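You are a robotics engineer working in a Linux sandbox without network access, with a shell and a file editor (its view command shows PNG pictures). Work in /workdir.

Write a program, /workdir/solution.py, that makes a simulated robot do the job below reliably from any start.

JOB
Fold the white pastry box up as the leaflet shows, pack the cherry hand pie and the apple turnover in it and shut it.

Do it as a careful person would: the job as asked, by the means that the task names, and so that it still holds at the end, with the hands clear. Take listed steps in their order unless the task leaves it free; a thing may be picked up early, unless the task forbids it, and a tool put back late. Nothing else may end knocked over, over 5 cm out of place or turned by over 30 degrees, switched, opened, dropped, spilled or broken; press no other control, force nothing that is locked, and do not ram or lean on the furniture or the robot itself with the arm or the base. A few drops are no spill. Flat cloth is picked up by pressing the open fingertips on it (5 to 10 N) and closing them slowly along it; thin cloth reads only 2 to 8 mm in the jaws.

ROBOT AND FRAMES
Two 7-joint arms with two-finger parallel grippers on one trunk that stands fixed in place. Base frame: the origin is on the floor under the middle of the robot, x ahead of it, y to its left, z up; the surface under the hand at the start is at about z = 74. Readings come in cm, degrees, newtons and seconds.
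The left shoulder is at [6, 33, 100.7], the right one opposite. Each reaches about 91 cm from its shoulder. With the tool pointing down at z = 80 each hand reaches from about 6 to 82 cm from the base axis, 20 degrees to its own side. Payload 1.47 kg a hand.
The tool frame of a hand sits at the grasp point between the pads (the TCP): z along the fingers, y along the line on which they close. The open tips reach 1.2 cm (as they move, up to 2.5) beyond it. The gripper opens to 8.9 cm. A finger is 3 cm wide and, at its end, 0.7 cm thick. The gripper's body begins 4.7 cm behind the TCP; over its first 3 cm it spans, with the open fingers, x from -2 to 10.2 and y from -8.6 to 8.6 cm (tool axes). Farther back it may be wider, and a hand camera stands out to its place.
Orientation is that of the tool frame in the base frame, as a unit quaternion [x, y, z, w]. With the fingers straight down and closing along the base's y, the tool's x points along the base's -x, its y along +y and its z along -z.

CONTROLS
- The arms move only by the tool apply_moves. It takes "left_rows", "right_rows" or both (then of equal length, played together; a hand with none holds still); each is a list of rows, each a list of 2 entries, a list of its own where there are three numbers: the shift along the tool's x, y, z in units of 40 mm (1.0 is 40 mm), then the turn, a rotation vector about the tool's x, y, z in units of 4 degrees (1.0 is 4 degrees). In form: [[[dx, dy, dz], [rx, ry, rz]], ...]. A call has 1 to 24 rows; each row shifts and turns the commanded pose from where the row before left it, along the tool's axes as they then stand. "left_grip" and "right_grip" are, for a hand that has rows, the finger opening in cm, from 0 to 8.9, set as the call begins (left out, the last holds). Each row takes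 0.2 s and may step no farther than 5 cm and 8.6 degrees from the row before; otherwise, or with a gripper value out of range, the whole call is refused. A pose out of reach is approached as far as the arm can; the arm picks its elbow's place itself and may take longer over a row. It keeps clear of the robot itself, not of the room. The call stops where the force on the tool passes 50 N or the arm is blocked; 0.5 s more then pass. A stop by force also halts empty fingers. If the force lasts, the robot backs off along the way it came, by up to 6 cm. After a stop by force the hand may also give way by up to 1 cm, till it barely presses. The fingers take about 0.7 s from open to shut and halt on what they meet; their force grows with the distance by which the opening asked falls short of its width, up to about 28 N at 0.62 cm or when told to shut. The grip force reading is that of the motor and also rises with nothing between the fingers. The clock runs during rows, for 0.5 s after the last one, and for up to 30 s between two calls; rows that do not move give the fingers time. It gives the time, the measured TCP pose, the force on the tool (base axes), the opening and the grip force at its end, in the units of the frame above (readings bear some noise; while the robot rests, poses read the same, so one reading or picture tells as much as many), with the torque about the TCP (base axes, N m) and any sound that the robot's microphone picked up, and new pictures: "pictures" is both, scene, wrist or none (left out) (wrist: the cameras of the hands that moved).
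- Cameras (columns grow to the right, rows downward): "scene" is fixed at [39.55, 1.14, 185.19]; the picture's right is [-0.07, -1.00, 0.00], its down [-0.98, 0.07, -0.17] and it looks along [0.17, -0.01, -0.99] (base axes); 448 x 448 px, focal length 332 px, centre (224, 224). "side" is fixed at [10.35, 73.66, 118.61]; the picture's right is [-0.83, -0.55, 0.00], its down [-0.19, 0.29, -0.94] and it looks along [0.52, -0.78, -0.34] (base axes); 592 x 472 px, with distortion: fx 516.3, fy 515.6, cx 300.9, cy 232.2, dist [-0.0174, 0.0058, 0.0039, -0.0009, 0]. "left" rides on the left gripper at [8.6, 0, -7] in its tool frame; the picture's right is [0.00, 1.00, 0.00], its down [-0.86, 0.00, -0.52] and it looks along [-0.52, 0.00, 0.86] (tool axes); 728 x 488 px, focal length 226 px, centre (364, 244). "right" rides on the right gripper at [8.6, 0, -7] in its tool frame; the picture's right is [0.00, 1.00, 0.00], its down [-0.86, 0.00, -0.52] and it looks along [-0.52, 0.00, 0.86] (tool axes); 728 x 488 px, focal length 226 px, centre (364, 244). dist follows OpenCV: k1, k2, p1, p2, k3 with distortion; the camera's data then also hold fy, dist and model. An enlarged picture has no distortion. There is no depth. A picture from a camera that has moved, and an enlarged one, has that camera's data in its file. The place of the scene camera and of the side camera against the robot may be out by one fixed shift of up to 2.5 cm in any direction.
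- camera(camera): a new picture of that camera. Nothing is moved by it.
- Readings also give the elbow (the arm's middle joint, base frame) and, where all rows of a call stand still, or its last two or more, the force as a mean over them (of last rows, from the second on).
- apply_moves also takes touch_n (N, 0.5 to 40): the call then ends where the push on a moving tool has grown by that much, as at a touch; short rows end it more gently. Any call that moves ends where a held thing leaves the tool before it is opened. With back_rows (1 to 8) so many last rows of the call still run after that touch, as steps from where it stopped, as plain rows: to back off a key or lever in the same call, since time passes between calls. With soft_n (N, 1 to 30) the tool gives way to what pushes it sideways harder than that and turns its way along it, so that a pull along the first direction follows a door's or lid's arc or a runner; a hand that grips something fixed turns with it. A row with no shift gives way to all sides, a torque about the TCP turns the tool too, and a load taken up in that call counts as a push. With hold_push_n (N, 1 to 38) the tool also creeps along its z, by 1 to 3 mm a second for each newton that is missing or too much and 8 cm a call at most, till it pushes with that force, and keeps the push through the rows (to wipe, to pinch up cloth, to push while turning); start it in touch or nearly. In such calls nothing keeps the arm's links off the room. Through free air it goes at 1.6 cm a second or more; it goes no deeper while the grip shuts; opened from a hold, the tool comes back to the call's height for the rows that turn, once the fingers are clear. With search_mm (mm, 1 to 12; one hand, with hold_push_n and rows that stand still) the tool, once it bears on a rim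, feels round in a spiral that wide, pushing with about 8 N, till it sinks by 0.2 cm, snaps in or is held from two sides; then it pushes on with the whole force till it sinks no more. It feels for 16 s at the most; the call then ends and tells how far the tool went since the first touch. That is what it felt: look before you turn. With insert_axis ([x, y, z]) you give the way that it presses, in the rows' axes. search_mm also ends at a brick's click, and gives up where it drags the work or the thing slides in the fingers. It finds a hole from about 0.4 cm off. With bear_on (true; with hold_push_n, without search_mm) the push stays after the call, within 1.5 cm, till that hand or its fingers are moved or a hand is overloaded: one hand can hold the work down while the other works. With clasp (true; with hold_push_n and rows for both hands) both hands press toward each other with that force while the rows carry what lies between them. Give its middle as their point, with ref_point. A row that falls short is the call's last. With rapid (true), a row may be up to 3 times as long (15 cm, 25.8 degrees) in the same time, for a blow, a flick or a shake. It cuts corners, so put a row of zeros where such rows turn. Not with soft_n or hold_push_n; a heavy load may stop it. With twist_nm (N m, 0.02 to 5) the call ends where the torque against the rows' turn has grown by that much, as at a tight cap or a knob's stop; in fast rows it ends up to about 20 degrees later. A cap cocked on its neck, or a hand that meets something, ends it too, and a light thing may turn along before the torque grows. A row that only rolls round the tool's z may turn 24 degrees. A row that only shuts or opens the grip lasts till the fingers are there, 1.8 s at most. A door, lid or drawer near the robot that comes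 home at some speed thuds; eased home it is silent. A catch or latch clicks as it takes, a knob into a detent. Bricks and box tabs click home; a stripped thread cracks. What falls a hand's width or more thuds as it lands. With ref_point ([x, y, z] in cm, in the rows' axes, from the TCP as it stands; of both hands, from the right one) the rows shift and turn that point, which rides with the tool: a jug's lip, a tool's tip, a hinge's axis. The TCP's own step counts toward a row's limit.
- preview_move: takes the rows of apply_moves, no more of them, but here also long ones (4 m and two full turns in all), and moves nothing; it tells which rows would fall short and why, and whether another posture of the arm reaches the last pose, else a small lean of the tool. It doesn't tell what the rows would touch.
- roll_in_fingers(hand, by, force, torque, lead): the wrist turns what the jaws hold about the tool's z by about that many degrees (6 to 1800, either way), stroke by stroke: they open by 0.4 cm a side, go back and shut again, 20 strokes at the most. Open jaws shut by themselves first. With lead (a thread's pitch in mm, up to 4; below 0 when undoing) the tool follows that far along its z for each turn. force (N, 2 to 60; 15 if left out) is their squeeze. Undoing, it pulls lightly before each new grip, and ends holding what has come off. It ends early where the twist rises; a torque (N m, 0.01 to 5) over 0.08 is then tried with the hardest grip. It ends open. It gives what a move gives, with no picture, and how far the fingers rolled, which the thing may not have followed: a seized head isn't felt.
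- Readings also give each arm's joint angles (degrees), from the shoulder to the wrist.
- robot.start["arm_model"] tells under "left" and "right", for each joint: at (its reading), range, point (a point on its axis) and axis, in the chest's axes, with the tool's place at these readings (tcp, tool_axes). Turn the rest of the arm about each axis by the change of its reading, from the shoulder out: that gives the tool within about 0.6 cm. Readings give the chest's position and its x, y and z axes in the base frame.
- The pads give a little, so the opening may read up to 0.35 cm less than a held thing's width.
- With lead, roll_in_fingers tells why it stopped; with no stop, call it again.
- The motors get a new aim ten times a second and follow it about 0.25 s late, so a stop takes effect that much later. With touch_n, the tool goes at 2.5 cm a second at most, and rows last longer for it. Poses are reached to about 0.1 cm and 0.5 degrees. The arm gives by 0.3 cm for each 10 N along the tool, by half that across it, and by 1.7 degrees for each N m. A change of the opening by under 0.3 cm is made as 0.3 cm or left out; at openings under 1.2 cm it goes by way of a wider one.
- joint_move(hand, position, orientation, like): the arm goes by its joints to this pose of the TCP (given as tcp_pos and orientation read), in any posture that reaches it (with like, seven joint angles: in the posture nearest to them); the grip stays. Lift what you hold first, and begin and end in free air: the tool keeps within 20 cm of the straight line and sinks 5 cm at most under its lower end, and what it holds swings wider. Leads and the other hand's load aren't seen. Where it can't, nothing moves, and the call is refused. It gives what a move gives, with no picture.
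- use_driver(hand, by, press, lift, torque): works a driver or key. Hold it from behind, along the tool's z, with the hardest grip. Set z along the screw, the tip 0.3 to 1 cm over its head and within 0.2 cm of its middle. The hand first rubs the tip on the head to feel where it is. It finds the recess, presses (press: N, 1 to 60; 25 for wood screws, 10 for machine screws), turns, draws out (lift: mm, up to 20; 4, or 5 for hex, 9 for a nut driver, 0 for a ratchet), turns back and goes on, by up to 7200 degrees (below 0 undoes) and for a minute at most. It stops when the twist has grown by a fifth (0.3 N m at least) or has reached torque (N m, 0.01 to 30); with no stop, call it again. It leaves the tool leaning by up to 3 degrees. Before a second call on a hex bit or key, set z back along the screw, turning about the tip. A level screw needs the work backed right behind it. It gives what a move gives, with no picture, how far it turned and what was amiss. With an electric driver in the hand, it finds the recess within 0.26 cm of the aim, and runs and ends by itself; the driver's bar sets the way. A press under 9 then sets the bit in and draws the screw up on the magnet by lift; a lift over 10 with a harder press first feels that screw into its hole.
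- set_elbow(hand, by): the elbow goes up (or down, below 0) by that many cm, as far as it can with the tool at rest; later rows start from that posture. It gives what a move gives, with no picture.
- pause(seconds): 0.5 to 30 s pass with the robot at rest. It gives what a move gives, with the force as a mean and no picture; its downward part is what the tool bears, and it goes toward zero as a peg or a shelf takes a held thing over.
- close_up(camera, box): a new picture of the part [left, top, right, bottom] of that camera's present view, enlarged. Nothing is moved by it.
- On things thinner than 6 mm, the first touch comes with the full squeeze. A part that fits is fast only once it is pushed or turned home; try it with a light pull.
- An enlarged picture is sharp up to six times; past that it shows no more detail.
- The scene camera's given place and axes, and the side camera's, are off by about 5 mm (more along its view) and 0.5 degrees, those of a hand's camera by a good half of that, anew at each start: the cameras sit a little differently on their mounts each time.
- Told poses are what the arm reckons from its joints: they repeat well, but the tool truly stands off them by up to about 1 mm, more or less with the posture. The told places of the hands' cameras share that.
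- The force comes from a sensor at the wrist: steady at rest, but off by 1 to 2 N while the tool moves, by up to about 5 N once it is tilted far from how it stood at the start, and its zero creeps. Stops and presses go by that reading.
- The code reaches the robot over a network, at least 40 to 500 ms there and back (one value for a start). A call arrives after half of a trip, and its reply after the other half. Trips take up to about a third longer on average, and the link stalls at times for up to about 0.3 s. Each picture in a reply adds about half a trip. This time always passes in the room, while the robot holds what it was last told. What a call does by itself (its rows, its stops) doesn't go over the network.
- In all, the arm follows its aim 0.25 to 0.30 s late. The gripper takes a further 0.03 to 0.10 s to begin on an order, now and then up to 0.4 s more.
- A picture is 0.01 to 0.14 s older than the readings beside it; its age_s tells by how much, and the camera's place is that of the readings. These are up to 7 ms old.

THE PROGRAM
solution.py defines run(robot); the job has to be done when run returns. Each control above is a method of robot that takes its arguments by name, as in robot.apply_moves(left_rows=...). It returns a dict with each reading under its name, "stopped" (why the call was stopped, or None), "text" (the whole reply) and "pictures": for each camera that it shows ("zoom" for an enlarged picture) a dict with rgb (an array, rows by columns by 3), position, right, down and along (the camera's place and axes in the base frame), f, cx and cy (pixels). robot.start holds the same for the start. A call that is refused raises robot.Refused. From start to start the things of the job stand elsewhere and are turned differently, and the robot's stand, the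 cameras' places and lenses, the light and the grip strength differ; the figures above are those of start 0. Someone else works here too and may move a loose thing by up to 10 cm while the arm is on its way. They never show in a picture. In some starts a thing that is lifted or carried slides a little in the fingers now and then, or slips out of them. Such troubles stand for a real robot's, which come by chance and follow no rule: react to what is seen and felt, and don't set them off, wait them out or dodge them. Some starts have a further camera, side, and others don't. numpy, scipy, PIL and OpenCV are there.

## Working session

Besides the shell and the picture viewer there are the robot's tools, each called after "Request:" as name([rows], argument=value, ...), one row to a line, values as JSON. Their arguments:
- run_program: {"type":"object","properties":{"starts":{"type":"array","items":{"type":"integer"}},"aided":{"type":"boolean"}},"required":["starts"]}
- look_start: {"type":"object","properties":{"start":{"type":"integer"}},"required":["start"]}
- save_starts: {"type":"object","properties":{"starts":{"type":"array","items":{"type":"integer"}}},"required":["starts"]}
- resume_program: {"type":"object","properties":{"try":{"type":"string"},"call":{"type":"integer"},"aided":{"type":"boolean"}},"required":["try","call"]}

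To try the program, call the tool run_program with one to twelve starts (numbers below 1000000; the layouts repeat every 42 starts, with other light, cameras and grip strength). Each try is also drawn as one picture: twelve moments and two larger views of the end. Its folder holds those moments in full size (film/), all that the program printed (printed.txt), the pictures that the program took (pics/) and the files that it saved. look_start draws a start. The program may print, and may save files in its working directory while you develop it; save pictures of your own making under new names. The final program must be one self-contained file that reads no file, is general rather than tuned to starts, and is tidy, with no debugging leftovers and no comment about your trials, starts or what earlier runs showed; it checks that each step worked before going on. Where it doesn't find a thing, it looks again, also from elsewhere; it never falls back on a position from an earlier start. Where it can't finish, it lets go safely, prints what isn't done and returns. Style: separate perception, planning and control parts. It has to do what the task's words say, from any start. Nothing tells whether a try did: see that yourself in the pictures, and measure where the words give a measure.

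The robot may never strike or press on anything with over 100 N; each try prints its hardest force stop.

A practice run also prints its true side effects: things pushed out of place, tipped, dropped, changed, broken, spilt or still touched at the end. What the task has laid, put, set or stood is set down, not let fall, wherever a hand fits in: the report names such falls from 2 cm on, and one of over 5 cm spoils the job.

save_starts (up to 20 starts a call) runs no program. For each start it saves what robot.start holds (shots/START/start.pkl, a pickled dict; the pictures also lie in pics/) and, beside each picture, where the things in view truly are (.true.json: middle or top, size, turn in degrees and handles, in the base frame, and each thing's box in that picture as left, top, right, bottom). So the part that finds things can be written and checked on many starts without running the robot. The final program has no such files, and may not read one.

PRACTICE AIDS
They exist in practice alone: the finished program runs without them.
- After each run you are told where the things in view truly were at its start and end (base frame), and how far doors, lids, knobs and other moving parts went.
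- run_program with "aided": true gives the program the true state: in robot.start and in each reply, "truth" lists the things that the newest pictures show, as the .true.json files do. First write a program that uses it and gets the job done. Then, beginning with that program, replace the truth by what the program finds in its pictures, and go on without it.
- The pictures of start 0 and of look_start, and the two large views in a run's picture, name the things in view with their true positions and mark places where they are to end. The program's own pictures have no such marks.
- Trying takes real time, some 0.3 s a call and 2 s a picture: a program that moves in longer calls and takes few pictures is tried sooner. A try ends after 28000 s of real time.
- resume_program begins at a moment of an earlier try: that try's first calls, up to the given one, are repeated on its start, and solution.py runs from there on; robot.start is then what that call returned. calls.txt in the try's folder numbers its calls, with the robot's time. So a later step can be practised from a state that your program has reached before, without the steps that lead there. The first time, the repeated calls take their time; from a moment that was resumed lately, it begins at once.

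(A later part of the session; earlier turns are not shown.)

```bash
cd /workdir; ls; ls dev src; wc -l src/*.py; cat dev/off2.py; cat dev/mk.sh; cat dev/aided.py
```

```text
__pycache__
dev
old
pics
runs
shots
solution.py
src
start0
dev:
_res.py
aided.py
data.py
dbg.py
dry.py
e1.py
e10.py
e11.py
e12.py
e13.py
e14.py
e15.py
e16.py
e17.py
e18.py
e19.py
e2.py
e20.py
e21.py
e22.py
e23.py
e24.py
e25.py
e26.py
e27.py
e3.py
e30.py
e4.py
e5.py
e6.py
e7.py
e8.py
e9.py
h23.py
kin.py
lib0.py
lib1.py
mk.sh
mos.py
off2.py
offline.py
p1.py
pl.py
pm.py
rep.sh
res.py
res2.py
show.py
src_backup_a
src_backup_b
src_backup_c
src_backup_d
src_backup_e
t1.py
t2.py
t3.py
t4.py
t5.py
t6.py
t7.py
t8.py
t9.py
top.py
util.py
x1.py
x2.py
z.py

src:
a_head.py
b_control.py
c1_model.py
c2_pastry.py
d_plan.py
e_job.py
  186 src/a_head.py
  259 src/b_control.py
  373 src/c1_model.py
  121 src/c2_pastry.py
  369 src/d_plan.py
  722 src/e_job.py
 2030 total
"""offline helpers on runs without records"""
import sys,json,glob,os,cv2,numpy as np
sys.path.insert(0,'/workdir/dev')
src=''.join(open(f).read() for f in sorted(glob.glob('/workdir/src/*.py')))
exec(compile(src,'sol','exec'),globals())
from pm import picmap
np.set_printoptions(precision=1,suppress=True,linewidth=200)
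SHORT={'near side':'NS','far side':'FS','near front ear':'NFE','far front ear':'FFE','near back ear':'NBE','far back ear':'FBE','front wall':'FW','rim':'WT','inner wall':'IW','back wall':'BW','lid':'LID','flap':'FL','near wing':'NW','far wing':'FWG'}
def show(b): return 'NONE' if b is None else f"({b.origin[0]:.1f},{b.origin[1]:.1f},{b.heading:.1f}) "+' '.join(f"{SHORT[c]}={b.angles[c]:.0f}" for c in CREASES if c not in TRAY)
def hand_balls(j,gap=0.0):
    R=np.array([j[k] for k in('right','down','along')]).T
    C=np.array([[0,1,0],[-0.857,0,-0.515],[-0.515,0,0.857]]).T
    axes=R@C.T; pos=np.array(j['position'])-axes@np.array([8.6,0,-7]); jaw=gap/2
    balls=[((0.0,s*y,z),r) for s in(1,-1) for y,z,r in((jaw+0.2,1.2,1.9),(jaw+0.5,-0.8,2.1),(jaw+1.2,-3.0,2.4),(2.8+0.7*jaw,-6.0,3.0))]
    balls+=[((x,0.0,z),r) for x,z,r in((4.5,-8.0,2.5),(8.6,-8.0,3.3),(0,-8.0,4.6),(0,-12.0,5.0),(0,-16.0,5.2),(0,-20.0,6.0))]
    return [(pos+axes@c,r) for c,r in balls]
def views(run,calls,mounts=None,gap=0.0):
    P={c:p for c,t,p in picmap(run)}; out=[]
    J={c:json.load(open(P[c][:-4]+'.json')) for c in calls}
    parts=[b for c in calls if 'scene' not in P[c] for b in hand_balls(J[c],gap)]
    for c in calls:
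        cam=P[c].split('_')[-1][:-4]; j=dict(J[c],rgb=cv2.imread(P[c])[...,::-1].copy())
        out.append(View(cam,j,parts,(mounts or {}).get(cam,np.zeros(6))))
    return out
class B0:
    class A:
        def __init__(s,n): s.name=n
    arms=(A('left'),A('right'))
def calibrated(run,x,y,yaw):
    cams=[(c,p) for c,t,p in picmap(run)]; k=[i for i,(c,p) in enumerate(cams) if 'scene' in p][0]
    while 'scene' in cams[k+3][1]: k+=3
    cs=[c for c,p in cams[k+1:k+7]]
    V=sum((views(run,cs[i:i+2]) for i in(0,2,4)),[]); e=Eyes(B0); e.calibrate(Box((x,y,74.0),yaw+90),V); return e.mounts
#!/bin/bash
cd /workdir; cat src/*.py dev/dbg.py "$@" > solution.py; python3 -m py_compile solution.py
def run(robot): dev_run(robot)
```

```bash
cd /workdir; cat src/a_head.py src/b_control.py
```

```text
"""Fold the pastry box as the leaflet shows, pack both pastries and shut it.

The file has five parts: geometry, control of the arms, perception, planning
of the finger paths, and the job itself.  Lengths are in cm, angles in degrees.
"""
import re
from collections import namedtuple

import cv2
import numpy as np
from scipy import ndimage
from scipy.spatial.distance import cdist
from scipy.spatial.transform import Rotation


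class Trouble(Exception):
    """A step cannot be done or did not work."""


# ======================================================================
# Geometry
# ======================================================================

UP = np.array([0.0, 0.0, 1.0])
AHEAD = np.array([1.0, 0.0, 0.0])
TABLE_HEIGHT = 74.0

# The shut fingers form a blade; its end lies this far beyond the TCP.
TIP = 2.45
BLADE_HALF_WIDTH = 1.5
FINGER_THICKNESS = 0.65

# The blank, in its own frame: u across it, v from the front wall to the lid.
CARD = 0.16
HALF_U, HALF_V = 9.1, 8.97
SIDE_HEIGHT, WALL_HEIGHT = 5.45, 5.4
EAR_V = 8.71
RIM, INNER_HEIGHT = 0.48, 5.3
LID_LENGTH, LID_HALF_U = 17.2, 8.75
WING_HEIGHT, FLAP_HEIGHT = 4.7, 4.6
LID_V = HALF_V + WALL_HEIGHT
FLAP_V = LID_V + LID_LENGTH

NEAR, FAR = -1, 1
FRONT, BACK = -1, 1
SIDE = {NEAR: "near side", FAR: "far side"}
WING = {NEAR: "near wing", FAR: "far wing"}
EAR = {(NEAR, FRONT): "near front ear", (FAR, FRONT): "far front ear",
       (NEAR, BACK): "near back ear", (FAR, BACK): "far back ear"}
CREASES = [*SIDE.values(), *EAR.values(), "front wall", "rim", "inner wall",
           "back wall", "lid", "flap", *WING.values()]
TRAY = {*SIDE.values(), EAR[NEAR, FRONT], EAR[FAR, FRONT], "front wall", "rim", "inner wall"}

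PIE, TURNOVER = "cherry hand pie", "apple turnover"
ARC = np.radians(np.linspace(0.0, 180.0, 13))
OUTLINES = {PIE: np.stack([4.65 * np.cos(ARC), 4.9 * np.sin(ARC) - 2.45], axis=1),
            TURNOVER: np.array([(4.75, -2.0), (0.4, 2.55), (-0.4, 2.55), (-4.75, -2.0), (-4.4, -2.55), (4.4, -2.55)])}


def unit(vector):
    vector = np.asarray(vector, float)
    return vector / np.linalg.norm(vector)


def level(vector):
    return np.array([vector[0], vector[1], 0.0])


def sind(angle):
    return np.sin(np.radians(angle))


def cosd(angle):
    return np.cos(np.radians(angle))


def wrap(angle):
    return (angle + 180.0) % 360.0 - 180.0


def bearing(vector):
    return np.degrees(np.arctan2(vector[1], vector[0]))


def compass(angle):
    return np.array([cosd(angle), sind(angle), 0.0])


def turn(axis, angle):
    return Rotation.from_rotvec(unit(axis) * np.radians(angle)).as_matrix()


def rotvec(first, second):
    """The turn from one orientation to another, in the axes of the first."""
    return np.degrees(Rotation.from_matrix(first.T @ second).as_rotvec())


def aim(fingers, camera):
    """Tool axes with the fingers along one direction and the camera on the side of another."""
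    z = unit(fingers)
    x = unit(np.asarray(camera, float) - z * np.dot(camera, z))
    return np.stack([x, np.cross(z, x), z], axis=1)


def leaning(away, tilt):
    """The way the fingers point when the hand leans off to one side."""
    return -UP * cosd(tilt) - unit(away) * sind(tilt)


def pose_at(point, axes, spot=(0.0, 0.0, TIP)):
    """The tool pose that puts a spot of the tool (tool axes) on a point."""
    return np.asarray(point, float) - axes @ np.asarray(spot, float), axes


def shifted(pose, shift):
    return pose[0] + np.asarray(shift, float), pose[1]


def swung(pose, point, axis, angle):
    """A pose after a turn about a line."""
    rotation = turn(axis, angle)
    return point + rotation @ (pose[0] - point), rotation @ pose[1]


def hand_bulk(pose, gap):
    """Balls (centre, radius) that cover a hand."""
    position, axes = pose
    jaw = gap / 2
    balls = [((0.0, sign * y, z), radius) for sign in (1, -1)
             for y, z, radius in ((jaw + 0.2, 1.2, 1.9), (jaw + 0.5, -0.8, 2.1), (jaw + 1.2, -3.0, 2.4),
                                  (2.8 + 0.7 * jaw, -6.0, 3.0))]
    balls += [((x, 0.0, z), radius) for x, z, radius in ((4.5, -8.0, 2.5), (8.6, -8.0, 3.3), (0.0, -8.0, 4.6),
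                                                          (0.0, -12.0, 5.0), (0.0, -16.0, 5.2), (0.0, -20.0, 6.0))]
    return [(position + axes @ centre, radius) for centre, radius in balls]


class Box:
    """Where the box lies and how far each crease is folded.

    Its u axis points away from the robot, v to the lid and w up from the table.
    """

    def __init__(self, origin, heading, angles=None):
        self.origin = np.array(origin, float)
        self.heading = wrap(heading)
        self.angles = dict(angles or dict.fromkeys(CREASES, 0.0))
        self.sense = 1 if self.heading > 0 else -1
        self.v = compass(heading)
        self.u = self.sense * np.cross(self.v, UP)
        self.axes = np.stack([self.u, self.v, UP], axis=1)

    def at(self, u, v, w=0.0):
        return self.origin + self.along(u, v, w)

    def along(self, u, v, w=0.0):
        return self.axes @ np.array([u, v, w], float)

    def rising(self, angle):
        """The direction of a panel that has turned up from v by an angle."""
        return self.along(0.0, cosd(angle), sind(angle))

    def local(self, points):
        return (np.asarray(points, float) - self.origin) @ self.axes

    def folded(self, angles):
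        """This box, with some creases at other angles."""
        return Box(self.origin, self.heading, {**self.angles, **angles})

    def towards(self, goal, share=1.0):
        """This box, moved a share of the way to where another lies."""
        return Box(self.origin + share * (goal.origin - self.origin),
                   self.heading + share * wrap(goal.heading - self.heading), self.angles)

    def offset(self, other):
        """How far and by what angle another box lies from this one."""
        return np.linalg.norm(level(other.origin - self.origin)), abs(wrap(other.heading - self.heading))


class Pastry(namedtuple("Pastry", "name centre direction")):
    """A pastry on the table; its straight side runs along `direction`, with the rest of it to the left."""

    @property
    def outline(self):
        return self.centre + OUTLINES[self.name] @ np.array([self.direction, np.cross(UP, self.direction)])


# ======================================================================
# Control
# ======================================================================

STILL = [[0.0, 0.0, 0.0], [0.0, 0.0, 0.0]]
MAX_ROWS = 24
FAST, STEADY, SLOW = 4.5, 1.3, 0.6
SIDEWAYS_GIVE = 0.06
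WRIST_LENGTH, ARM_REACH = 26.7, 68.5


class Arm:
    """One arm: its readings, and moves given as tool poses in the base frame."""

    def __init__(self, body, name, side):
        self.body, self.name, self.side = body, name, side
        self.shoulder = np.array([6.0, 33.0 * side, 100.7])

    def reading(self, key):
        return self.body.readings[f"{self.name}_{key}"]

    @property
    def pose(self):
        return (np.array(self.reading("tcp_pos"), float),
                Rotation.from_quat(self.reading("orientation")).as_matrix())

    @property
    def tip(self):
        position, axes = self.pose
        return position + TIP * axes[:, 2]

    @property
    def force(self):
        return np.array(self.reading("ft_force"), float)

    @property
    def gap(self):
        return self.reading("finger_gap")

    @property
    def squeeze(self):
        return self.reading("grasp_force")

    def bulk(self):
        """Balls (centre, radius) that cover the hand and the arm."""
        position, axes = self.pose
        wrist, elbow = position - 25.0 * axes[:, 2], np.array(self.reading("elbow"), float)
        links = [*np.linspace(wrist, elbow, 8), *np.linspace(elbow, self.shoulder, 6)]
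        return hand_bulk(self.pose, self.gap) + [(point, 8.5) for point in links]

    def reach(self, point):
        """The level distance of a point from the shoulder."""
        return np.linalg.norm(level(point - self.shoulder))

    def within_reach(self, pose):
        """A pose, drawn in towards the shoulder as far as the arm's length asks for."""
        wrist = pose[0] - WRIST_LENGTH * pose[1][:, 2] - self.shoulder
        excess = np.linalg.norm(level(wrist)) - np.sqrt(ARM_REACH ** 2 - wrist[2] ** 2)
        return shifted(pose, -max(0.0, excess) * unit(level(wrist)))

    def raised(self, pose, height):
        """A pose that lies at a height at least."""
        return self.within_reach(shifted(pose, (height - pose[0][2]) * UP)) if height > pose[0][2] else pose

    def twist(self, position, axes):
        """How far the camera is turned from the way in which the arm reaches out."""
        upright = Rotation.align_vectors([-UP], [axes[:, 2]])[0].as_matrix()
        return wrap(bearing(upright @ axes[:, 0]) - bearing(position - 20.0 * axes[:, 2] - self.shoulder))

    def glide(self, start, goal):
        """A straight way between two poses on which the wrist turns clear of its stop."""
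        wrist = self.side * self.reading("joint angles")[6]
        twists = [wrist + wrap(self.twist(*start) - wrist), self.twist(*goal)]
        count = 1 + int(max(np.linalg.norm(goal[0] - start[0]) / 13.0, abs(twists[1] - twists[0]) / 24.0))
        path = []
        for share in np.arange(1, count) / count:
            position = (1 - share) * start[0] + share * goal[0]
            axes = aim((1 - share) * start[1][:, 2] + share * goal[1][:, 2], AHEAD)
            miss = (1 - share) * twists[0] + share * twists[1] - self.twist(position, axes)
            path.append((position, axes @ turn(UP, -miss)))
        return path + [goal]

    def route(self, goal, height):
        """A way to a pose by way of a safe height."""
        rise = self.raised(self.pose, height)
        return [rise, *self.glide(rise, self.raised(goal, height)), goal]

    @property
    def wrist_bent_back(self):
        return self.reading("joint angles")[5] < 10.0

    @property
    def contorted(self):
        angles = self.reading("joint angles")
        return self.wrist_bent_back or abs(angles[2]) > 70.0 or abs(angles[4]) > 70.0

    def straighten(self, pose):
        """Go to a pose in free air by the joints, so that the elbow ends up and the wrist is not flipped."""
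        position, axes = pose
        outward = bearing(position - 20.0 * axes[:, 2] - self.shoulder)
        like = [-self.side * outward, 15.0, 0.0, 100.0, 0.0, 70.0, self.side * self.twist(*pose)]
        try:
            self.body.call("joint_move", hand=self.name, position=position.tolist(),
                           orientation=Rotation.from_matrix(axes).as_quat().tolist(), like=[float(a) for a in like])
        except Trouble as trouble:
            print(f"The {self.name} arm keeps its posture, as {trouble}.")

    def raise_elbow(self, drift):
        """Bring the elbow back up if it has drifted sideways by more than some angle."""
        if abs(self.reading("joint angles")[2]) > drift:
            self.body.call("set_elbow", hand=self.name, by=20.0)

    def move(self, path, step=FAST, grip=None, **options):
        """Follow a pose or a list of poses.  Returns whether a touch ended the move."""
        path = [path] if isinstance(path, tuple) else path
        return self.body.move({self: path}, step, {self: grip}, **options)

    def shift(self, shift, step=FAST, **options):
        return self.move(shifted(self.pose, shift), step, **options)

    def approach(self, goal):
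        self.body.approach({self: goal})

    def travel(self, goal, height, grip=None):
        """Go to a pose through free air; from the height of the walls on, the hand feels its way straight down."""
        above = shifted(goal, max(1.5, TABLE_HEIGHT + 9.5 - goal[0][2]) * UP)
        self.move(self.route(above, height), grip=grip)
        self.approach(goal)

    def lower(self, height):
        """Lower a load till it touches or the hand is at a height.  Returns whether it got about that far."""
        self.shift((height - self.pose[0][2]) * UP, SLOW, touch_n=2.5)
        return self.pose[0][2] < height + 1.5

    def stay(self, rows=1, grip=None, **options):
        """Stand still for some rows, to work the fingers or to press."""
        if grip is not None:
            options[f"{self.name}_grip"] = grip
        self.body.call("apply_moves", **{f"{self.name}_rows": [STILL] * rows}, **options)

    def close_gently(self, start, steps):
        """Close the jaws in small steps till, once settled, they bear lightly.  Returns whether they hold something."""
        for gap in start - 0.3 * np.arange(1, steps + 1):
            self.stay(2, grip=float(gap))
            if self.squeeze > 0.9:
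                self.stay(3)
                if self.squeeze > 2.4:
                    break
        return self.squeeze > 0.9

    def keeps_hold(self):
        """Whether the load is still in the jaws; a grip that has slackened is drawn up."""
        return self.squeeze > 1.5 or self.close_gently(self.gap, 1)

    def bear(self, force):
        """Press on what lies just under the fingers and stay pressing, with the sideways push eased off."""
        self.stay(4, hold_push_n=force)
        self.shift(SIDEWAYS_GIVE * level(self.force), settle=2, hold_push_n=force, bear_on=True)


class Body:
    """The robot: its two arms, its cameras and its newest readings."""

    def __init__(self, robot):
        self.robot = robot
        self.readings = dict(robot.start)
        self.clicks = 0
        self.table_corner = None
        self.left, self.right = Arm(self, "left", 1), Arm(self, "right", -1)
        self.arms = (self.left, self.right)

    def call(self, control, **arguments):
        try:
            reply = getattr(self.robot, control)(**arguments)
        except self.robot.Refused as refusal:
            raise Trouble(f"the robot refused a call: {refusal}") from refusal
        self.readings.update(reply)
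        self.clicks += sum(line.count("click") for line in reply["text"].splitlines() if line.startswith("heard"))
        return reply

    def picture(self, camera):
        return self.call("camera", camera=camera)["pictures"][camera]

    def withdraw(self, goals, height):
        """Take some hands, with their fingers shut, to poses high over the work."""
        for arm, goal in goals.items():
            if arm.wrist_bent_back:
                arm.move(arm.raised(arm.pose, goal[0][2]))
                arm.straighten(goal)
        self.move({arm: arm.route(goal, height) for arm, goal in goals.items()}, grips=dict.fromkeys(goals, 0.0))
        for arm, goal in goals.items():
            if arm.contorted:
                arm.straighten(goal)
            arm.raise_elbow(35.0)

    def approach(self, goals):
        """Go slowly to poses close by, without running into anything."""
        if self.move({arm: [goal] for arm, goal in goals.items()}, SLOW, touch_n=10.0):
            raise Trouble("something is in the fingers' way")

    @staticmethod
    def stops_along(paths, step):
        """Poses one row apart that lead each arm through its path, all arms in step."""
        stops, now = [], {arm: arm.pose for arm in paths}
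        for index in range(max(len(path) for path in paths.values())):
            goals = {arm: path[min(index, len(path) - 1)] for arm, path in paths.items()}
            legs = {arm: (goals[arm][0] - now[arm][0], rotvec(now[arm][1], goals[arm][1])) for arm in paths}
            parts = int(np.ceil(max(max(np.linalg.norm(shift) / step, np.linalg.norm(spin) / 8.4)
                                    for shift, spin in legs.values()) - 0.01))
            for share in np.arange(1, parts + 1) / max(parts, 1):
                stops.append({arm: (now[arm][0] + share * shift,
                                    now[arm][1] @ Rotation.from_rotvec(np.radians(share * spin)).as_matrix())
                              for arm, (shift, spin) in legs.items()})
            if parts:
                now = goals
        return stops

    def meets_table(self, pose):
        """Whether the fingers would be in the table, whose near upper corner (x, z) is known once it is felt."""
        edge, top = self.table_corner or (np.inf, 0.0)
        corners = [pose[0] + pose[1] @ (x, 0.0, TIP) for x in (-BLADE_HALF_WIDTH, BLADE_HALF_WIDTH)]
        return any(x > edge - 0.1 and z < top - 0.4 for x, _, z in corners)

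    @staticmethod
    def row(start, goal):
        return [(start[1].T @ (goal[0] - start[0]) / 4.0).tolist(), (rotvec(start[1], goal[1]) / 4.0).tolist()]

    def move(self, paths, step=FAST, grips=None, settle=0, loaded=False, **options):
        """Move one arm or both.  Returns whether a touch ended the move.

        A call stops when the fingers lose touch with what they held, and the move then
        goes on.  A `loaded` hand is checked for its load after each call.
        """
        stops = [{arm: arm.pose for arm in paths}, *self.stops_along(paths, step)]
        if "hold_push_n" not in options and any(self.meets_table(pose) for stop in stops[1:] for pose in stop.values()):
            raise Trouble("the fingers would meet the table")
        stops += stops[-1:] * max(settle, 2 - len(stops))
        options.update({f"{arm.name}_grip": gap for arm, gap in (grips or {}).items() if gap is not None})
        for first in range(0, len(stops) - 1, MAX_ROWS):
            part = stops[first:first + MAX_ROWS + 1]
            rows = {f"{arm.name}_rows": [self.row(a[arm], b[arm]) for a, b in zip(part, part[1:])] for arm in paths}
            stopped = self.call("apply_moves", **rows, **options)["stopped"]
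            if stopped and "as much as was asked" in stopped:
                return True
            if loaded and not all(arm.keeps_hold() for arm in paths):
                raise Trouble("it slipped out of the fingers")
            if stopped and "left the tool" in stopped:
                row = re.search(r"row (\d+)", stopped)
                rest = stops[first + (int(row.group(1)) if row else len(part) - 1):]
                return self.move({arm: [stop[arm] for stop in rest] for arm in paths}, step,
                                 settle=settle, loaded=loaded, **options)
            if stopped:
                raise Trouble(f"a move was stopped: {stopped}")
        for arm, path in paths.items():
            if "hold_push_n" not in options and np.linalg.norm(arm.pose[0] - path[-1][0]) > 2.0:
                raise Trouble(f"the {arm.name} hand did not get where it was sent")
        return False
```

```bash
cd /workdir; cat src/c1_model.py src/c2_pastry.py
```

```text
# ======================================================================
# Perception
# ======================================================================

Panel = namedtuple("Panel", "parent hinge outward outline")
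Marks = namedtuple("Marks", "panel point along inward crease")
Edges = namedtuple("Edges", "mark point along pixel normal skyline")

EAR_OUTLINES = {FRONT: [(9.3, EAR_V), (14.42, EAR_V), (14.42, 12.8), (13.45, 14.71), (9.3, 14.71)],
                BACK: [(9.3, EAR_V), (14.39, EAR_V), (14.39, 12.65), (13.35, 14.58), (9.3, 14.58)]}
WING_OUTLINE = [(0.0, 0.4), (1.0, 0.68), (1.7, 1.08), (2.78, 2.22), (3.7, 3.62),
                (WING_HEIGHT, 5.56), (WING_HEIGHT, 14.84), (0.0, 16.72)]
TAB_LENGTH = 0.19
MARK_SPACING = 0.45
MOUNT_DOUBT = np.full(6, 0.3)
WORK_MIDDLE = (54.0, 0.0)
NARROW, WIDE = (3.0, 3.0, 6.0), (13.0, 13.0, 30.0)

# Ways in which the chains of panels at the front and at the back tend to stand.
POSTURES = {("front wall", "rim", "inner wall"): [(0, 0, 0), (14, 0, 0), (41, 0, 0),
                                                  (41, 0, 40), (52, 35, 76), (90, 90, 90)],
            ("back wall", "lid"): [(2, -2), (25, -2), (5, 25), (22, 38), (45, 36), (60, 55), (88, 70), (88, 92)]}


def mirrored(half):
    """A whole outline from its half with u > 0."""
    return [*half, *((-u, v) for u, v in reversed(half))]


def cut_blank():
    """The panels as they lie in the flat blank, each after the one that it hangs on."""
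    panels = {}

    def add(name, parent, outward, hinge, outline):
        outline = np.array([(u, v, 0.0) for u, v in outline])
        if np.cross(outline[1] - outline[0], outline[2] - outline[1])[2] < 0.0:
            outline = outline[::-1]
        outward = np.array([*outward, 0.0])
        panels[name] = Panel(parent, hinge * outward, outward, outline)

    top, rim, inner = HALF_U + SIDE_HEIGHT, HALF_V + WALL_HEIGHT, HALF_V + WALL_HEIGHT + RIM
    add("base", None, (0, 0), 0.0, mirrored([(HALF_U, -HALF_V), (HALF_U, HALF_V)]))
    for side in (NEAR, FAR):
        add(SIDE[side], "base", (side, 0), HALF_U,
            [(side * u, v) for u, v in ((HALF_U, -EAR_V), (top, -EAR_V), (top, EAR_V), (HALF_U, EAR_V))])
        for end in (FRONT, BACK):
            add(EAR[side, end], SIDE[side], (0, end), EAR_V, [(side * u, end * v) for u, v in EAR_OUTLINES[end]])
    add("front wall", "base", (0, -1), HALF_V, mirrored([(HALF_U, -HALF_V), (HALF_U, -rim)]))
    add("rim", "front wall", (0, -1), rim, mirrored([(8.95, -rim), (8.95, -inner)]))
    add("inner wall", "rim", (0, -1), inner, mirrored([(8.9, -inner), (8.65, 0.03 - inner - INNER_HEIGHT)]))
    add("back wall", "base", (0, 1), HALF_V, mirrored([(HALF_U, HALF_V), (HALF_U, LID_V)]))
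    add("lid", "back wall", (0, 1), LID_V, mirrored([(LID_HALF_U, LID_V), (LID_HALF_U, FLAP_V)]))
    add("flap", "lid", (0, 1), FLAP_V, mirrored([(8.3, FLAP_V), (7.15, FLAP_V + FLAP_HEIGHT)]))
    for side in (NEAR, FAR):
        add(WING[side], "lid", (side, 0), LID_HALF_U,
            [(side * (LID_HALF_U + depth), LID_V + distance) for depth, distance in WING_OUTLINE])
    return [panels[name] for name in ("base", *CREASES)]


PANELS = cut_blank()
PARENTS = [None, *(("base", *CREASES).index(panel.parent) for panel in PANELS[1:])]


def mark_edges():
    """Points along the panels' edges, each with the panel whose crease it lies on (0 for a cut edge)."""
    marks = []
    for index, panel in enumerate(PANELS):
        hinged = [other for other in range(1, len(PANELS)) if index in (other, PARENTS[other])]
        for start, end in zip(panel.outline, np.roll(panel.outline, -1, axis=0)):
            along, count = unit(end - start), int(np.linalg.norm(end - start) / MARK_SPACING)
            crease = [other for other in hinged
                      if np.allclose((np.array([start, end]) - PANELS[other].hinge) @ PANELS[other].outward, 0.0)]
            marks += [(index, start + (step + 0.5) / count * (end - start), along, np.cross(UP, along), sum(crease))
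                      for step in range(count)]
    marks = Marks(*map(np.array, zip(*marks)))
    u, v, _ = marks.point.T
    marks.point[(v < -20.0) & (np.abs(np.abs(u) - 5.05) < 1.75), 1] -= TAB_LENGTH
    return marks


def lineage():
    """For each panel, the creases that move it."""
    moves = np.zeros((len(PANELS), len(PANELS)), bool)
    for index in range(1, len(PANELS)):
        moves[index] = moves[PARENTS[index]]
        moves[index, index] = True
    return moves[:, 1:]


MARKS = mark_edges()
MOVED_BY = lineage()


class Card:
    """The panels of a box, placed in the room."""

    def __init__(self, box):
        self.box = box
        self.folds = np.array([0.0, *(box.angles[crease] for crease in CREASES)])
        axes, origins = [box.axes], [box.at(0.0, 0.0, CARD / 2)]
        for panel, parent, angle in zip(PANELS[1:], PARENTS[1:], self.folds[1:]):
            fold = turn(np.cross(panel.outward, UP), angle)
            axes.append(axes[parent] @ fold)
            origins.append(origins[parent] + axes[parent] @ (panel.hinge - fold @ panel.hinge))
        self.axes, self.origins = np.array(axes), np.array(origins)

    def place(self, index, points):
        return self.origins[index] + points @ self.axes[index].T

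    def hides(self, eye, points):
        """Which of some points lie behind a panel."""
        hidden = np.zeros(len(points), bool)
        for panel, axes, origin in zip(PANELS, self.axes, self.origins):
            start, ends = (eye - origin) @ axes, (points - origin) @ axes
            behind = np.flatnonzero(ends[:, 2] * np.sign(start[2]) < -0.02)
            hits = start + (ends[behind] - start) * (start[2] / (start[2] - ends[behind, 2]))[:, None]
            inward = np.cross(UP, np.roll(panel.outline, -1, axis=0) - panel.outline)
            hidden[behind] |= (hits @ inward.T > (panel.outline * inward).sum(axis=1)).all(axis=1)
        return hidden

    def cover(self, view):
        """The pixels that the card covers."""
        mask = np.zeros(view.hidden.shape, np.uint8)
        for index, panel in enumerate(PANELS):
            pixels, depth = view.project(self.place(index, panel.outline))
            if depth.min() > 1.0:
                cv2.fillConvexPoly(mask, np.round(16.0 * pixels).astype(np.int32), 1, shift=4)
        return mask

    def edges(self, view):
        """The marks that show in a view; those on the skyline have no card beyond them."""
        axes = self.axes[MARKS.panel]
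        point, along, inward = (np.einsum("nij,nj->ni", axes, flat) for flat in MARKS[1:4])
        point = point + self.origins[MARKS.panel]
        fold = self.folds[MARKS.crease]
        face = np.sign(((view.eye - point) * axes[:, :, 2]).sum(axis=1))
        mitre = np.tan(np.radians(np.clip(fold, -100.0, 100.0)) / 2)
        point = point + CARD / 2 * face[:, None] * (axes[:, :, 2] + mitre[:, None] * inward)
        pixel, depth = view.project(point)
        tangent = view.project(point + 0.05 * along)[0] - pixel
        normal = tangent[:, ::-1] * (1.0, -1.0) / (np.linalg.norm(tangent, axis=1, keepdims=True) + 1e-9)
        normal *= np.sign(((pixel - view.project(point + 0.05 * inward)[0]) * normal).sum(axis=1, keepdims=True))
        cover = self.cover(view)
        shown = ((depth > 3.0) & ~view.lookup(view.hidden, pixel, True) & ~self.hides(view.eye, point)
                 & ((MARKS.crease == 0) | (np.abs(fold) > 25.0)) & (view.lookup(cover, pixel - 2.5 * normal, 0) > 0))
        skyline = view.lookup(cover, pixel + 3.0 * normal, 0) == 0
        return Edges(np.flatnonzero(shown), *(column[shown] for column in (point, along, pixel, normal, skyline)))

    def motions(self, edges):
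        """How the marks move with the box's x, y and heading and with each crease, per cm or degree."""
        points = edges.point
        motions = np.zeros((len(points), 3 + len(CREASES), 3))
        motions[:, 0, 0] = motions[:, 1, 1] = 1.0
        motions[:, 2] = np.radians(np.cross(UP, points - self.box.origin))
        for index, panel in enumerate(PANELS[1:], 1):
            axis = self.box.sense * self.axes[index] @ np.cross(panel.outward, UP)
            motions[:, 2 + index] = np.radians(np.cross(axis, points - self.place(index, panel.hinge)))
        motions[:, 3:] *= MOVED_BY[MARKS.panel[edges.mark], :, None]
        return motions


class View:
    """A picture with its camera.  `mount` is how that camera sits off its told place (cm and degrees)."""

    def __init__(self, camera, picture, robot_parts, mount):
        self.camera, self.f = camera, picture["f"]
        self.middle = np.array([picture["cx"], picture["cy"]]) - 0.5
        self.told = (np.array(picture["position"], float),
                     Rotation.from_matrix(np.array([picture[key] for key in ("right", "down", "along")]).T).as_matrix())
        self.remount(mount)
        self.rgb = cv2.GaussianBlur(picture["rgb"].astype(np.float32), (0, 0), 0.6)
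        rows, columns = np.indices(self.rgb.shape[:2])
        rays = np.dstack([(np.dstack([columns, rows]) - self.middle) / self.f, np.ones(rows.shape)]) @ self.axes.T
        rays /= np.linalg.norm(rays, axis=2, keepdims=True)
        self.hidden = np.zeros(rows.shape, bool)
        for centre, radius in robot_parts:
            distance = np.linalg.norm(centre - self.eye)
            if distance > 1.3 * radius:
                self.hidden |= rays @ (centre - self.eye) > np.sqrt(distance ** 2 - radius ** 2)
        ground = self.eye + rays * ((TABLE_HEIGHT - self.eye[2]) / np.minimum(rays[..., 2:], -0.01))
        on_table = (np.abs(ground[..., :2] - WORK_MIDDLE) < (22.0, 52.0)).all(axis=2) & ~self.hidden
        red, blue = self.rgb[..., 0], self.rgb[..., 2]
        self.wood = on_table & (blue < 0.6 * red) & (red > 70.0)
        if self.wood.sum() < 500:
            self.wood = ~self.hidden
        wood = np.percentile((blue / (red + 1.0))[self.wood], 35.0)
        # The blue that is left when the wood's share is taken off: high on card, and nil on wood in any light.
        self.white = blue - wood * red
        self.bright = red + 25.0
        self.shade = np.log(self.rgb.mean(axis=2) + 10.0)

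    def remount(self, mount):
        position, axes = self.told
        self.eye = position + axes @ mount[:3]
        self.axes = axes @ Rotation.from_rotvec(np.radians(mount[3:])).as_matrix()

    def project(self, points):
        local = (points - self.eye) @ self.axes
        return self.middle + self.f * local[..., :2] / np.maximum(local[..., 2:], 0.1), local[..., 2]

    @staticmethod
    def lookup(image, pixels, outside):
        index = np.round(pixels).astype(int)
        within = np.clip(index, 0, np.array(image.shape[::-1]) - 1)
        return np.where((within == index).all(axis=-1), image[within[..., 1], within[..., 0]], outside)

    def card_map(self, blur):
        """From -1 on wood to 1 on card, and 0 where the robot is in the way."""
        card = np.clip((self.white / self.bright - 0.17) / 0.08, -1.0, 1.0)
        return cv2.GaussianBlur(np.where(self.hidden, 0.0, card).astype(np.float32), (0, 0), blur)

    def crust_map(self):
        """From 0 on wood and card to 1 on pastry, which has less green and blue than wood of the same redness."""
        red, green, blue = np.moveaxis(self.rgb, 2, 0)
        lacks = (0.0016 * red - (blue + 4.0) / (red + 1.0), 0.0011 * red - (green + 4.0) / (red + 1.0))
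        no_blue, no_green = (lack - np.median(lack[self.wood]) for lack in lacks)
        crust = np.minimum(np.minimum((no_blue - 0.045) / 0.06, (no_green + 0.02) / 0.04), (red - 40.0) / 25.0)
        return np.clip(np.minimum(crust, (green / (red + 1.0) - 0.22) / 0.1), 0.0, 1.0).astype(np.float32)

    def match(self, edges, radius):
        """Search across each edge for its like in the picture.  Gives the offsets and strengths of the finds."""
        offsets = np.arange(-radius - 2.5, radius + 2.6, 0.5)
        across = (edges.pixel[:, None] + offsets[:, None] * edges.normal[:, None]).astype(np.float32)
        beside = (edges.normal[:, None, ::-1] * (1.0, -1.0)).astype(np.float32)
        white, bright, shade = (sum(cv2.remap(image, across + step * beside, None, cv2.INTER_LINEAR,
                                              borderMode=cv2.BORDER_REPLICATE) for step in (-1, 0, 1)) / 3.0
                                for image in (self.white, self.bright, self.shade))

        def at(profile, offset):
            first = 5 + int(2 * offset)
            return profile[:, first:first + len(offsets) - 10]

        pale = white / bright
        on_card = np.clip((at(pale, -2.5) - 0.05) / 0.08, 0.0, 1.0)
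        off_card = np.clip((0.42 - at(pale, 2.5)) / 0.15, 0.0, 1.0)
        outer = (at(white, -1.0) - at(white, 1.0)) / at(bright, -2.0) / 0.22 * on_card * off_card
        inner = np.abs(at(shade, -1.0) - at(shade, 1.0)) / 0.22 * on_card
        response = np.where(edges.skyline[:, None], np.maximum(outer, 0.5 * np.minimum(inner, 1.0) * off_card), inner)
        offsets, rows = offsets[5:-5], np.arange(len(response))
        peaks = response >= ndimage.maximum_filter1d(response, 3, axis=1)
        best = np.argmax(np.clip(response, 0.0, 1.0) * peaks * (1.0 - 0.5 * (offsets / radius) ** 2), axis=1)
        before, peak, after = (response[rows, np.clip(best + step, 0, len(offsets) - 1)] for step in (-1, 0, 1))
        fine = np.clip(0.25 * (after - before) / (2 * peak - before - after + 1e-6), -0.25, 0.25)
        strength = np.clip(peak, 0.0, 1.0) * (np.abs(offsets[best]) < radius)
        return offsets[best] + fine, np.where(at(pale, -2.5).max(axis=1) < 0.05, -1.0, strength)


def state_of(box):
    return np.array([*box.origin[:2], box.heading, *(box.angles[crease] for crease in CREASES)])


def box_from(state, table):
    return Box((*state[:2], table), state[2], dict(zip(CREASES, state[3:])))


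def judge(box, views):
    """How well the pictures bear a box out: the sum of the evidence, and the share of its skyline that is found."""
    card, evidence, found = Card(box), 0.0, []
    for view in views:
        edges = card.edges(view)
        if len(edges.mark):
            offset, strength = view.match(edges, 3.0)
            support = np.where(strength < 0.0, -0.7, strength * (1.0 - (offset / 3.0) ** 2))
            evidence += np.where(edges.skyline, support - 0.35, 0.6 * (support - 0.2)).sum()
            found += list(support[edges.skyline] > 0.3)
    return evidence, np.sum(found) / max(len(found), 50)


def refine(box, prior, doubt, views, radii, mounts=None):
    """Pull the model's edges onto those in the pictures, keeping near a prior state as far as `doubt` says.

    If `mounts` are given, they are fitted too.
    """
    cameras = list(mounts or ())
    state = np.concatenate([state_of(box), *(mounts[camera] for camera in cameras)])
    stiffness = np.concatenate([doubt, *[MOUNT_DOUBT] * len(cameras)]) ** -2.0
    prior = np.concatenate([prior, np.zeros(6 * len(cameras))])
    size = len(doubt)
    for radius in radii:
        card, rows, offsets, weights = Card(box), [], [], []
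        for view in views:
            edges = card.edges(view)
            if not len(edges.mark):
                continue
            offset, strength = view.match(edges, radius)
            rays = edges.point - view.eye
            depth = rays @ view.axes[:, 2]
            slant = ((edges.pixel - view.middle) * edges.normal).sum(axis=1)
            pull = np.c_[view.f * edges.normal, -slant] @ view.axes.T / depth[:, None]
            row = np.zeros((len(pull), len(state)))
            row[:, :size] = np.einsum("nkj,nj->nk", card.motions(edges), pull)
            if view.camera in cameras:
                first = size + 6 * cameras.index(view.camera)
                row[:, first:first + 6] = -np.c_[pull @ view.axes, np.radians(np.cross(rays, pull)) @ view.axes]
            rows.append(row)
            offsets.append(offset)
            weights.append(np.clip(strength - 0.25, 0.0, None) * np.where(edges.skyline, 1.0, 0.35))
        if not rows:
            break
        rows, offsets, weights = map(np.concatenate, (rows, offsets, weights))
        away, step = prior - state, np.zeros(len(state))
        away[2] = wrap(away[2])
        for scale in radius * np.array([1.0, 0.5, 0.3, 0.3]):
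            robust = weights / (1.0 + ((offsets - rows @ step) / scale) ** 2) ** 2 / max(1.0, radius / 3.0) ** 2
            step = np.linalg.solve(rows.T @ (robust[:, None] * rows) + np.diag(stiffness),
                                   rows.T @ (robust * offsets) + stiffness * away)
        state = state + step
        box = box_from(state[:size], box.origin[2])
        for index, camera in enumerate(cameras):
            mounts[camera] = state[size + 6 * index:size + 6 * index + 6]
        for view in views:
            if view.camera in cameras:
                view.remount(mounts[view.camera])
    return box


def scan(box, views, spans, steps):
    """Slide and turn a box over a grid (x, y, heading) to where it best covers card and leaves wood free."""
    grid = np.stack(np.meshgrid(*(np.arange(-(span // step), span // step + 1) * step
                                  for span, step in zip(spans[:2], steps[:2]))), axis=-1).reshape(-1, 1, 2)
    spins = np.arange(-(spans[2] // steps[2]), spans[2] // steps[2] + 1) * steps[2]
    card, scores = Card(box), np.zeros((len(spins), len(grid)))
    for view in views:
        points, signs = probes(card, view, 0.8 * steps[0])
        card_map = view.card_map(0.3 * steps[0] * view.f / np.linalg.norm(box.origin - view.eye))
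        for index, spin in enumerate(spins):
            turned = box.origin + (points - box.origin) @ turn(UP, spin).T
            pixels, _ = view.project(turned + np.pad(grid, ((0, 0), (0, 0), (0, 1))))
            scores[index] += view.lookup(card_map, pixels, 0.0) @ signs
    spin, place = np.unravel_index(scores.argmax(), scores.shape)
    return Box(box.origin + (*grid[place, 0], 0.0), box.heading + spins[spin], box.angles)


def probes(card, view, margin):
    """Points a little inside (+1) and outside (-1) of the card's skyline as a camera would see it."""
    marks = slice(None, None, 4)
    axes = card.axes[MARKS.panel[marks]]
    point, inward = (np.einsum("nij,nj->ni", axes, flat[marks]) for flat in (MARKS.point, MARKS.inward))
    point = point + card.origins[MARKS.panel[marks]]
    inside, outside = point + margin * inward, point - margin * inward
    clear = ~card.hides(view.eye, view.eye + 3.0 * (outside - view.eye))
    return np.concatenate([inside[clear], outside[clear]]), np.repeat([1.0, -1.0], clear.sum())


def seek_angle(box, crease, expected, views):
    """The box with one crease at the angle that the pictures bear out best."""
    lever = {"back wall": 24.0, "lid": 18.0, "front wall": 11.0}.get(crease, 6.0)
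    low = -80.0 if crease in EAR.values() else -3.0
    boxes = [box] + [box.folded({crease: angle}) for angle in np.arange(low, 112.0, 28.0 / lever)]
    return max(boxes, key=lambda trial: judge(trial, views)[0] - 0.1 * min(abs(trial.angles[crease] - expected), 40.0))


def fit_box(expected, loose, views, spans=NARROW):
    """The box near an expected one that the pictures bear out best.  The `loose` creases may stand at any angle."""
    doubt = np.array([3.0, 3.0, 6.0, *(15.0 if crease in loose else 2.0 for crease in CREASES)])
    prior = state_of(expected)
    box = scan(expected, views, spans, (1.0, 1.0, 3.0))
    prior[:3] = state_of(box)[:3]
    box = refine(box, prior, doubt, views, (8.0, 6.0, 4.0))
    for chain, postures in POSTURES.items():
        if set(chain) <= set(loose):
            starts = [box.folded(dict(zip(chain, posture))) for posture in postures]
            rivals = [refine(start, state_of(start), doubt, views, (8.0, 6.0, 4.0)) for start in starts]
            box = max([box, *rivals], key=lambda trial: judge(trial, views)[0] + 5.0 * (trial is box))
            for crease in chain:
                prior[3 + CREASES.index(crease)] = box.angles[crease]
    for index, crease in enumerate(CREASES):
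        if crease in loose and crease != "rim":
            box = seek_angle(box, crease, prior[3 + index], views)
            box = refine(box, prior, doubt, views, (4.0,))
    return refine(box, prior, doubt, views, (4.0, 3.0, 3.0, 2.0))


def outline_stencil(name, angle, cell):
    """Weights that count a pastry's area and, less and against it, a band round it."""
    half = int(7.0 / cell)
    mask = np.zeros((2 * half + 1,) * 2, np.uint8)
    corners = Pastry(name, np.zeros(3), compass(angle)).outline[:, 1::-1] / cell + half
    cv2.fillConvexPoly(mask, np.round(16.0 * corners).astype(np.int32), 255, cv2.LINE_AA, 4)
    inside = mask.astype(np.float32) / 255.0
    band = (ndimage.distance_transform_edt(mask < 128) * cell < 1.3) - inside
    return inside * cell ** 2, np.clip(band, 0.0, 1.0).astype(np.float32) * cell ** 2


def find_pastries(view, centre, spans, cell):
    """What looks like pastry round a spot on the table: for each such thing, how well each outline fits it."""
    x, y = (np.arange(-span - 7.0, span + 7.0, cell) for span in spans)
    grid = centre + np.stack(np.broadcast_arrays(x[:, None], y, 0.8), axis=-1)
    pixels, depth = view.project(grid)
    seen = ((depth > 1.0) & ~view.lookup(view.hidden, pixels, True)).astype(np.float32)
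    crust = seen * cv2.remap(view.crust_map(), pixels.astype(np.float32), None, cv2.INTER_LINEAR)
    crust = ndimage.grey_closing(crust, 1 + 2 * round(0.4 / cell))
    angles = np.arange(0.0, 360.0, 30.0 * cell)
    scores, cost = {}, 0.7 * seen + 0.3
    for name in OUTLINES:
        stencils = [outline_stencil(name, angle, cell) for angle in angles]
        scores[name] = np.array([cv2.filter2D(crust, -1, 2.0 * inside - band) - cv2.filter2D(cost, -1, inside)
                                 for inside, band in stencils])
    best = np.max([score.max(axis=0) for score in scores.values()], axis=0)
    finds = []
    for row, column in np.argwhere((best == ndimage.maximum_filter(best, int(8.0 / cell))) & (best > 8.0)):
        near = np.linalg.norm(grid - grid[row, column], axis=2) < 2.5
        fits = {}
        for name, score in scores.items():
            turning, place = np.unravel_index(score[:, near].argmax(), (len(angles), near.sum()))
            fits[name] = (score[:, near].max(), Pastry(name, grid[near][place] - 0.8 * UP, compass(angles[turning])))
        finds.append(fits)
    return finds


def name_pastries(finds, known):
    """Give each name to the find that it suits best, minding where the pastries were last seen."""
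    def worth(name, fits):
        if fits is None:
            return 12.0
        score, pastry = fits[name]
        return score - (min(0.5 * np.linalg.norm(pastry.centre - known[name].centre), 7.0) if name in known else 0.0)

    pairs = [{PIE: pie, TURNOVER: turnover} for pie in (*finds, None) for turnover in (*finds, None)
             if not (pie and turnover) or np.linalg.norm(pie[PIE][1].centre - turnover[TURNOVER][1].centre) > 4.8]
    best = max(pairs, key=lambda pair: sum(worth(name, fits) for name, fits in pair.items()))
    return {name: fits[name][1] for name, fits in best.items() if fits}


def find_standing(views, box, edge):
    """Points at the back of the table that pale things such as the leaflet cover in every view."""
    x, y = np.arange(edge + 28.0, edge + 62.0), np.arange(-65.0, 66.0)
    grid = np.stack(np.broadcast_arrays(x[:, None], y, box.origin[2]), axis=-1)
    covered, bare = np.zeros((2, len(x), len(y)), bool)
    for view in views:
        pixels, _ = view.project(grid)
        by_box = cv2.dilate(Card(box).cover(view), np.ones((9, 9), np.uint8)) > 0
        seen = ~view.lookup(view.hidden | by_box, pixels, True)
        pale = ndimage.binary_closing(view.lookup(view.card_map(0.7), pixels, 0.0) > -0.7, np.ones((3, 3)))
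        covered |= seen & pale
        bare |= seen & ~pale
    return grid[ndimage.binary_dilation(ndimage.binary_opening(covered & ~bare, np.ones((3, 3))))]


class Eyes:
    """Takes pictures and finds the box and the pastries in them."""

    def __init__(self, body):
        self.body = body
        self.mounts = {arm.name: np.zeros(6) for arm in body.arms}

    def view(self, camera):
        picture = self.body.picture(camera)
        robot_parts = [ball for arm in self.body.arms for ball in arm.bulk()]
        return View(camera, picture, robot_parts, self.mounts.get(camera, np.zeros(6)))

    def overview(self):
        return [self.view(camera) for camera in (*self.mounts, "scene")]

    def calibrate(self, blank, views):
        """Learn how the hands' cameras sit from views of the flat blank.  Gives the blank if all views agree."""
        mounts = {camera: np.zeros(6) for camera in self.mounts}
        blank = fit_box(blank, (), views[-2:], WIDE)
        doubt = np.array([2.0, 2.0, 4.0, *[0.01] * len(CREASES)])
        blank = Box(blank.origin, blank.heading)
        blank = refine(blank, state_of(blank), doubt, views, (12.0, 9.0, 6.0, 4.0, 3.0, 3.0, 2.0, 2.0), mounts)
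        if min(judge(blank, [view])[1] for view in views) < 0.65:
            return None
        self.mounts = mounts
        return blank

    @staticmethod
    def measure(expected, loose, free, views):
        """The box near where it is expected, or None.  If the `loose` creases do not explain it, `free` ones may."""
        box = fit_box(expected, loose, views)
        if judge(box, views)[1] > 0.78:
            return box
        box = max((box, fit_box(expected, free, views, WIDE)), key=lambda fit: judge(fit, views)[0])
        return box if judge(box, views)[1] > 0.72 else None

    @staticmethod
    def search(shape, loose, views):
        """A box that is folded about like another, anywhere on the table, or None."""
        middle = Box((*WORK_MIDDLE, shape.origin[2]), shape.heading, shape.angles)
        box = scan(middle, views, (20.0, 46.0, 180.0), (2.0, 2.0, 6.0))
        close = [view for view in views if view.camera != "scene"]
        box = fit_box(Box(box.origin, box.heading, shape.angles), loose, close)
        return box if judge(box, close)[1] > 0.55 else None

    @staticmethod
    def pastries(views, known, table, around=None):
        """The pastries that show on the whole table or, more finely, round a spot."""
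        centre, spans, cell = ((62.0, 0.0), (40.0, 62.0), 0.35) if around is None else (around[:2], (13.0, 13.0), 0.18)
        finds = [(np.linalg.norm(fits[PIE][1].centre - view.eye), fits) for view in views
                 for fits in find_pastries(view, np.array([*centre, table]), spans, cell)]
        return name_pastries([{name: (score - 0.15 * max(distance - 50.0, 0.0), pastry)
                               for name, (score, pastry) in fits.items()} for distance, fits in finds], known)
```

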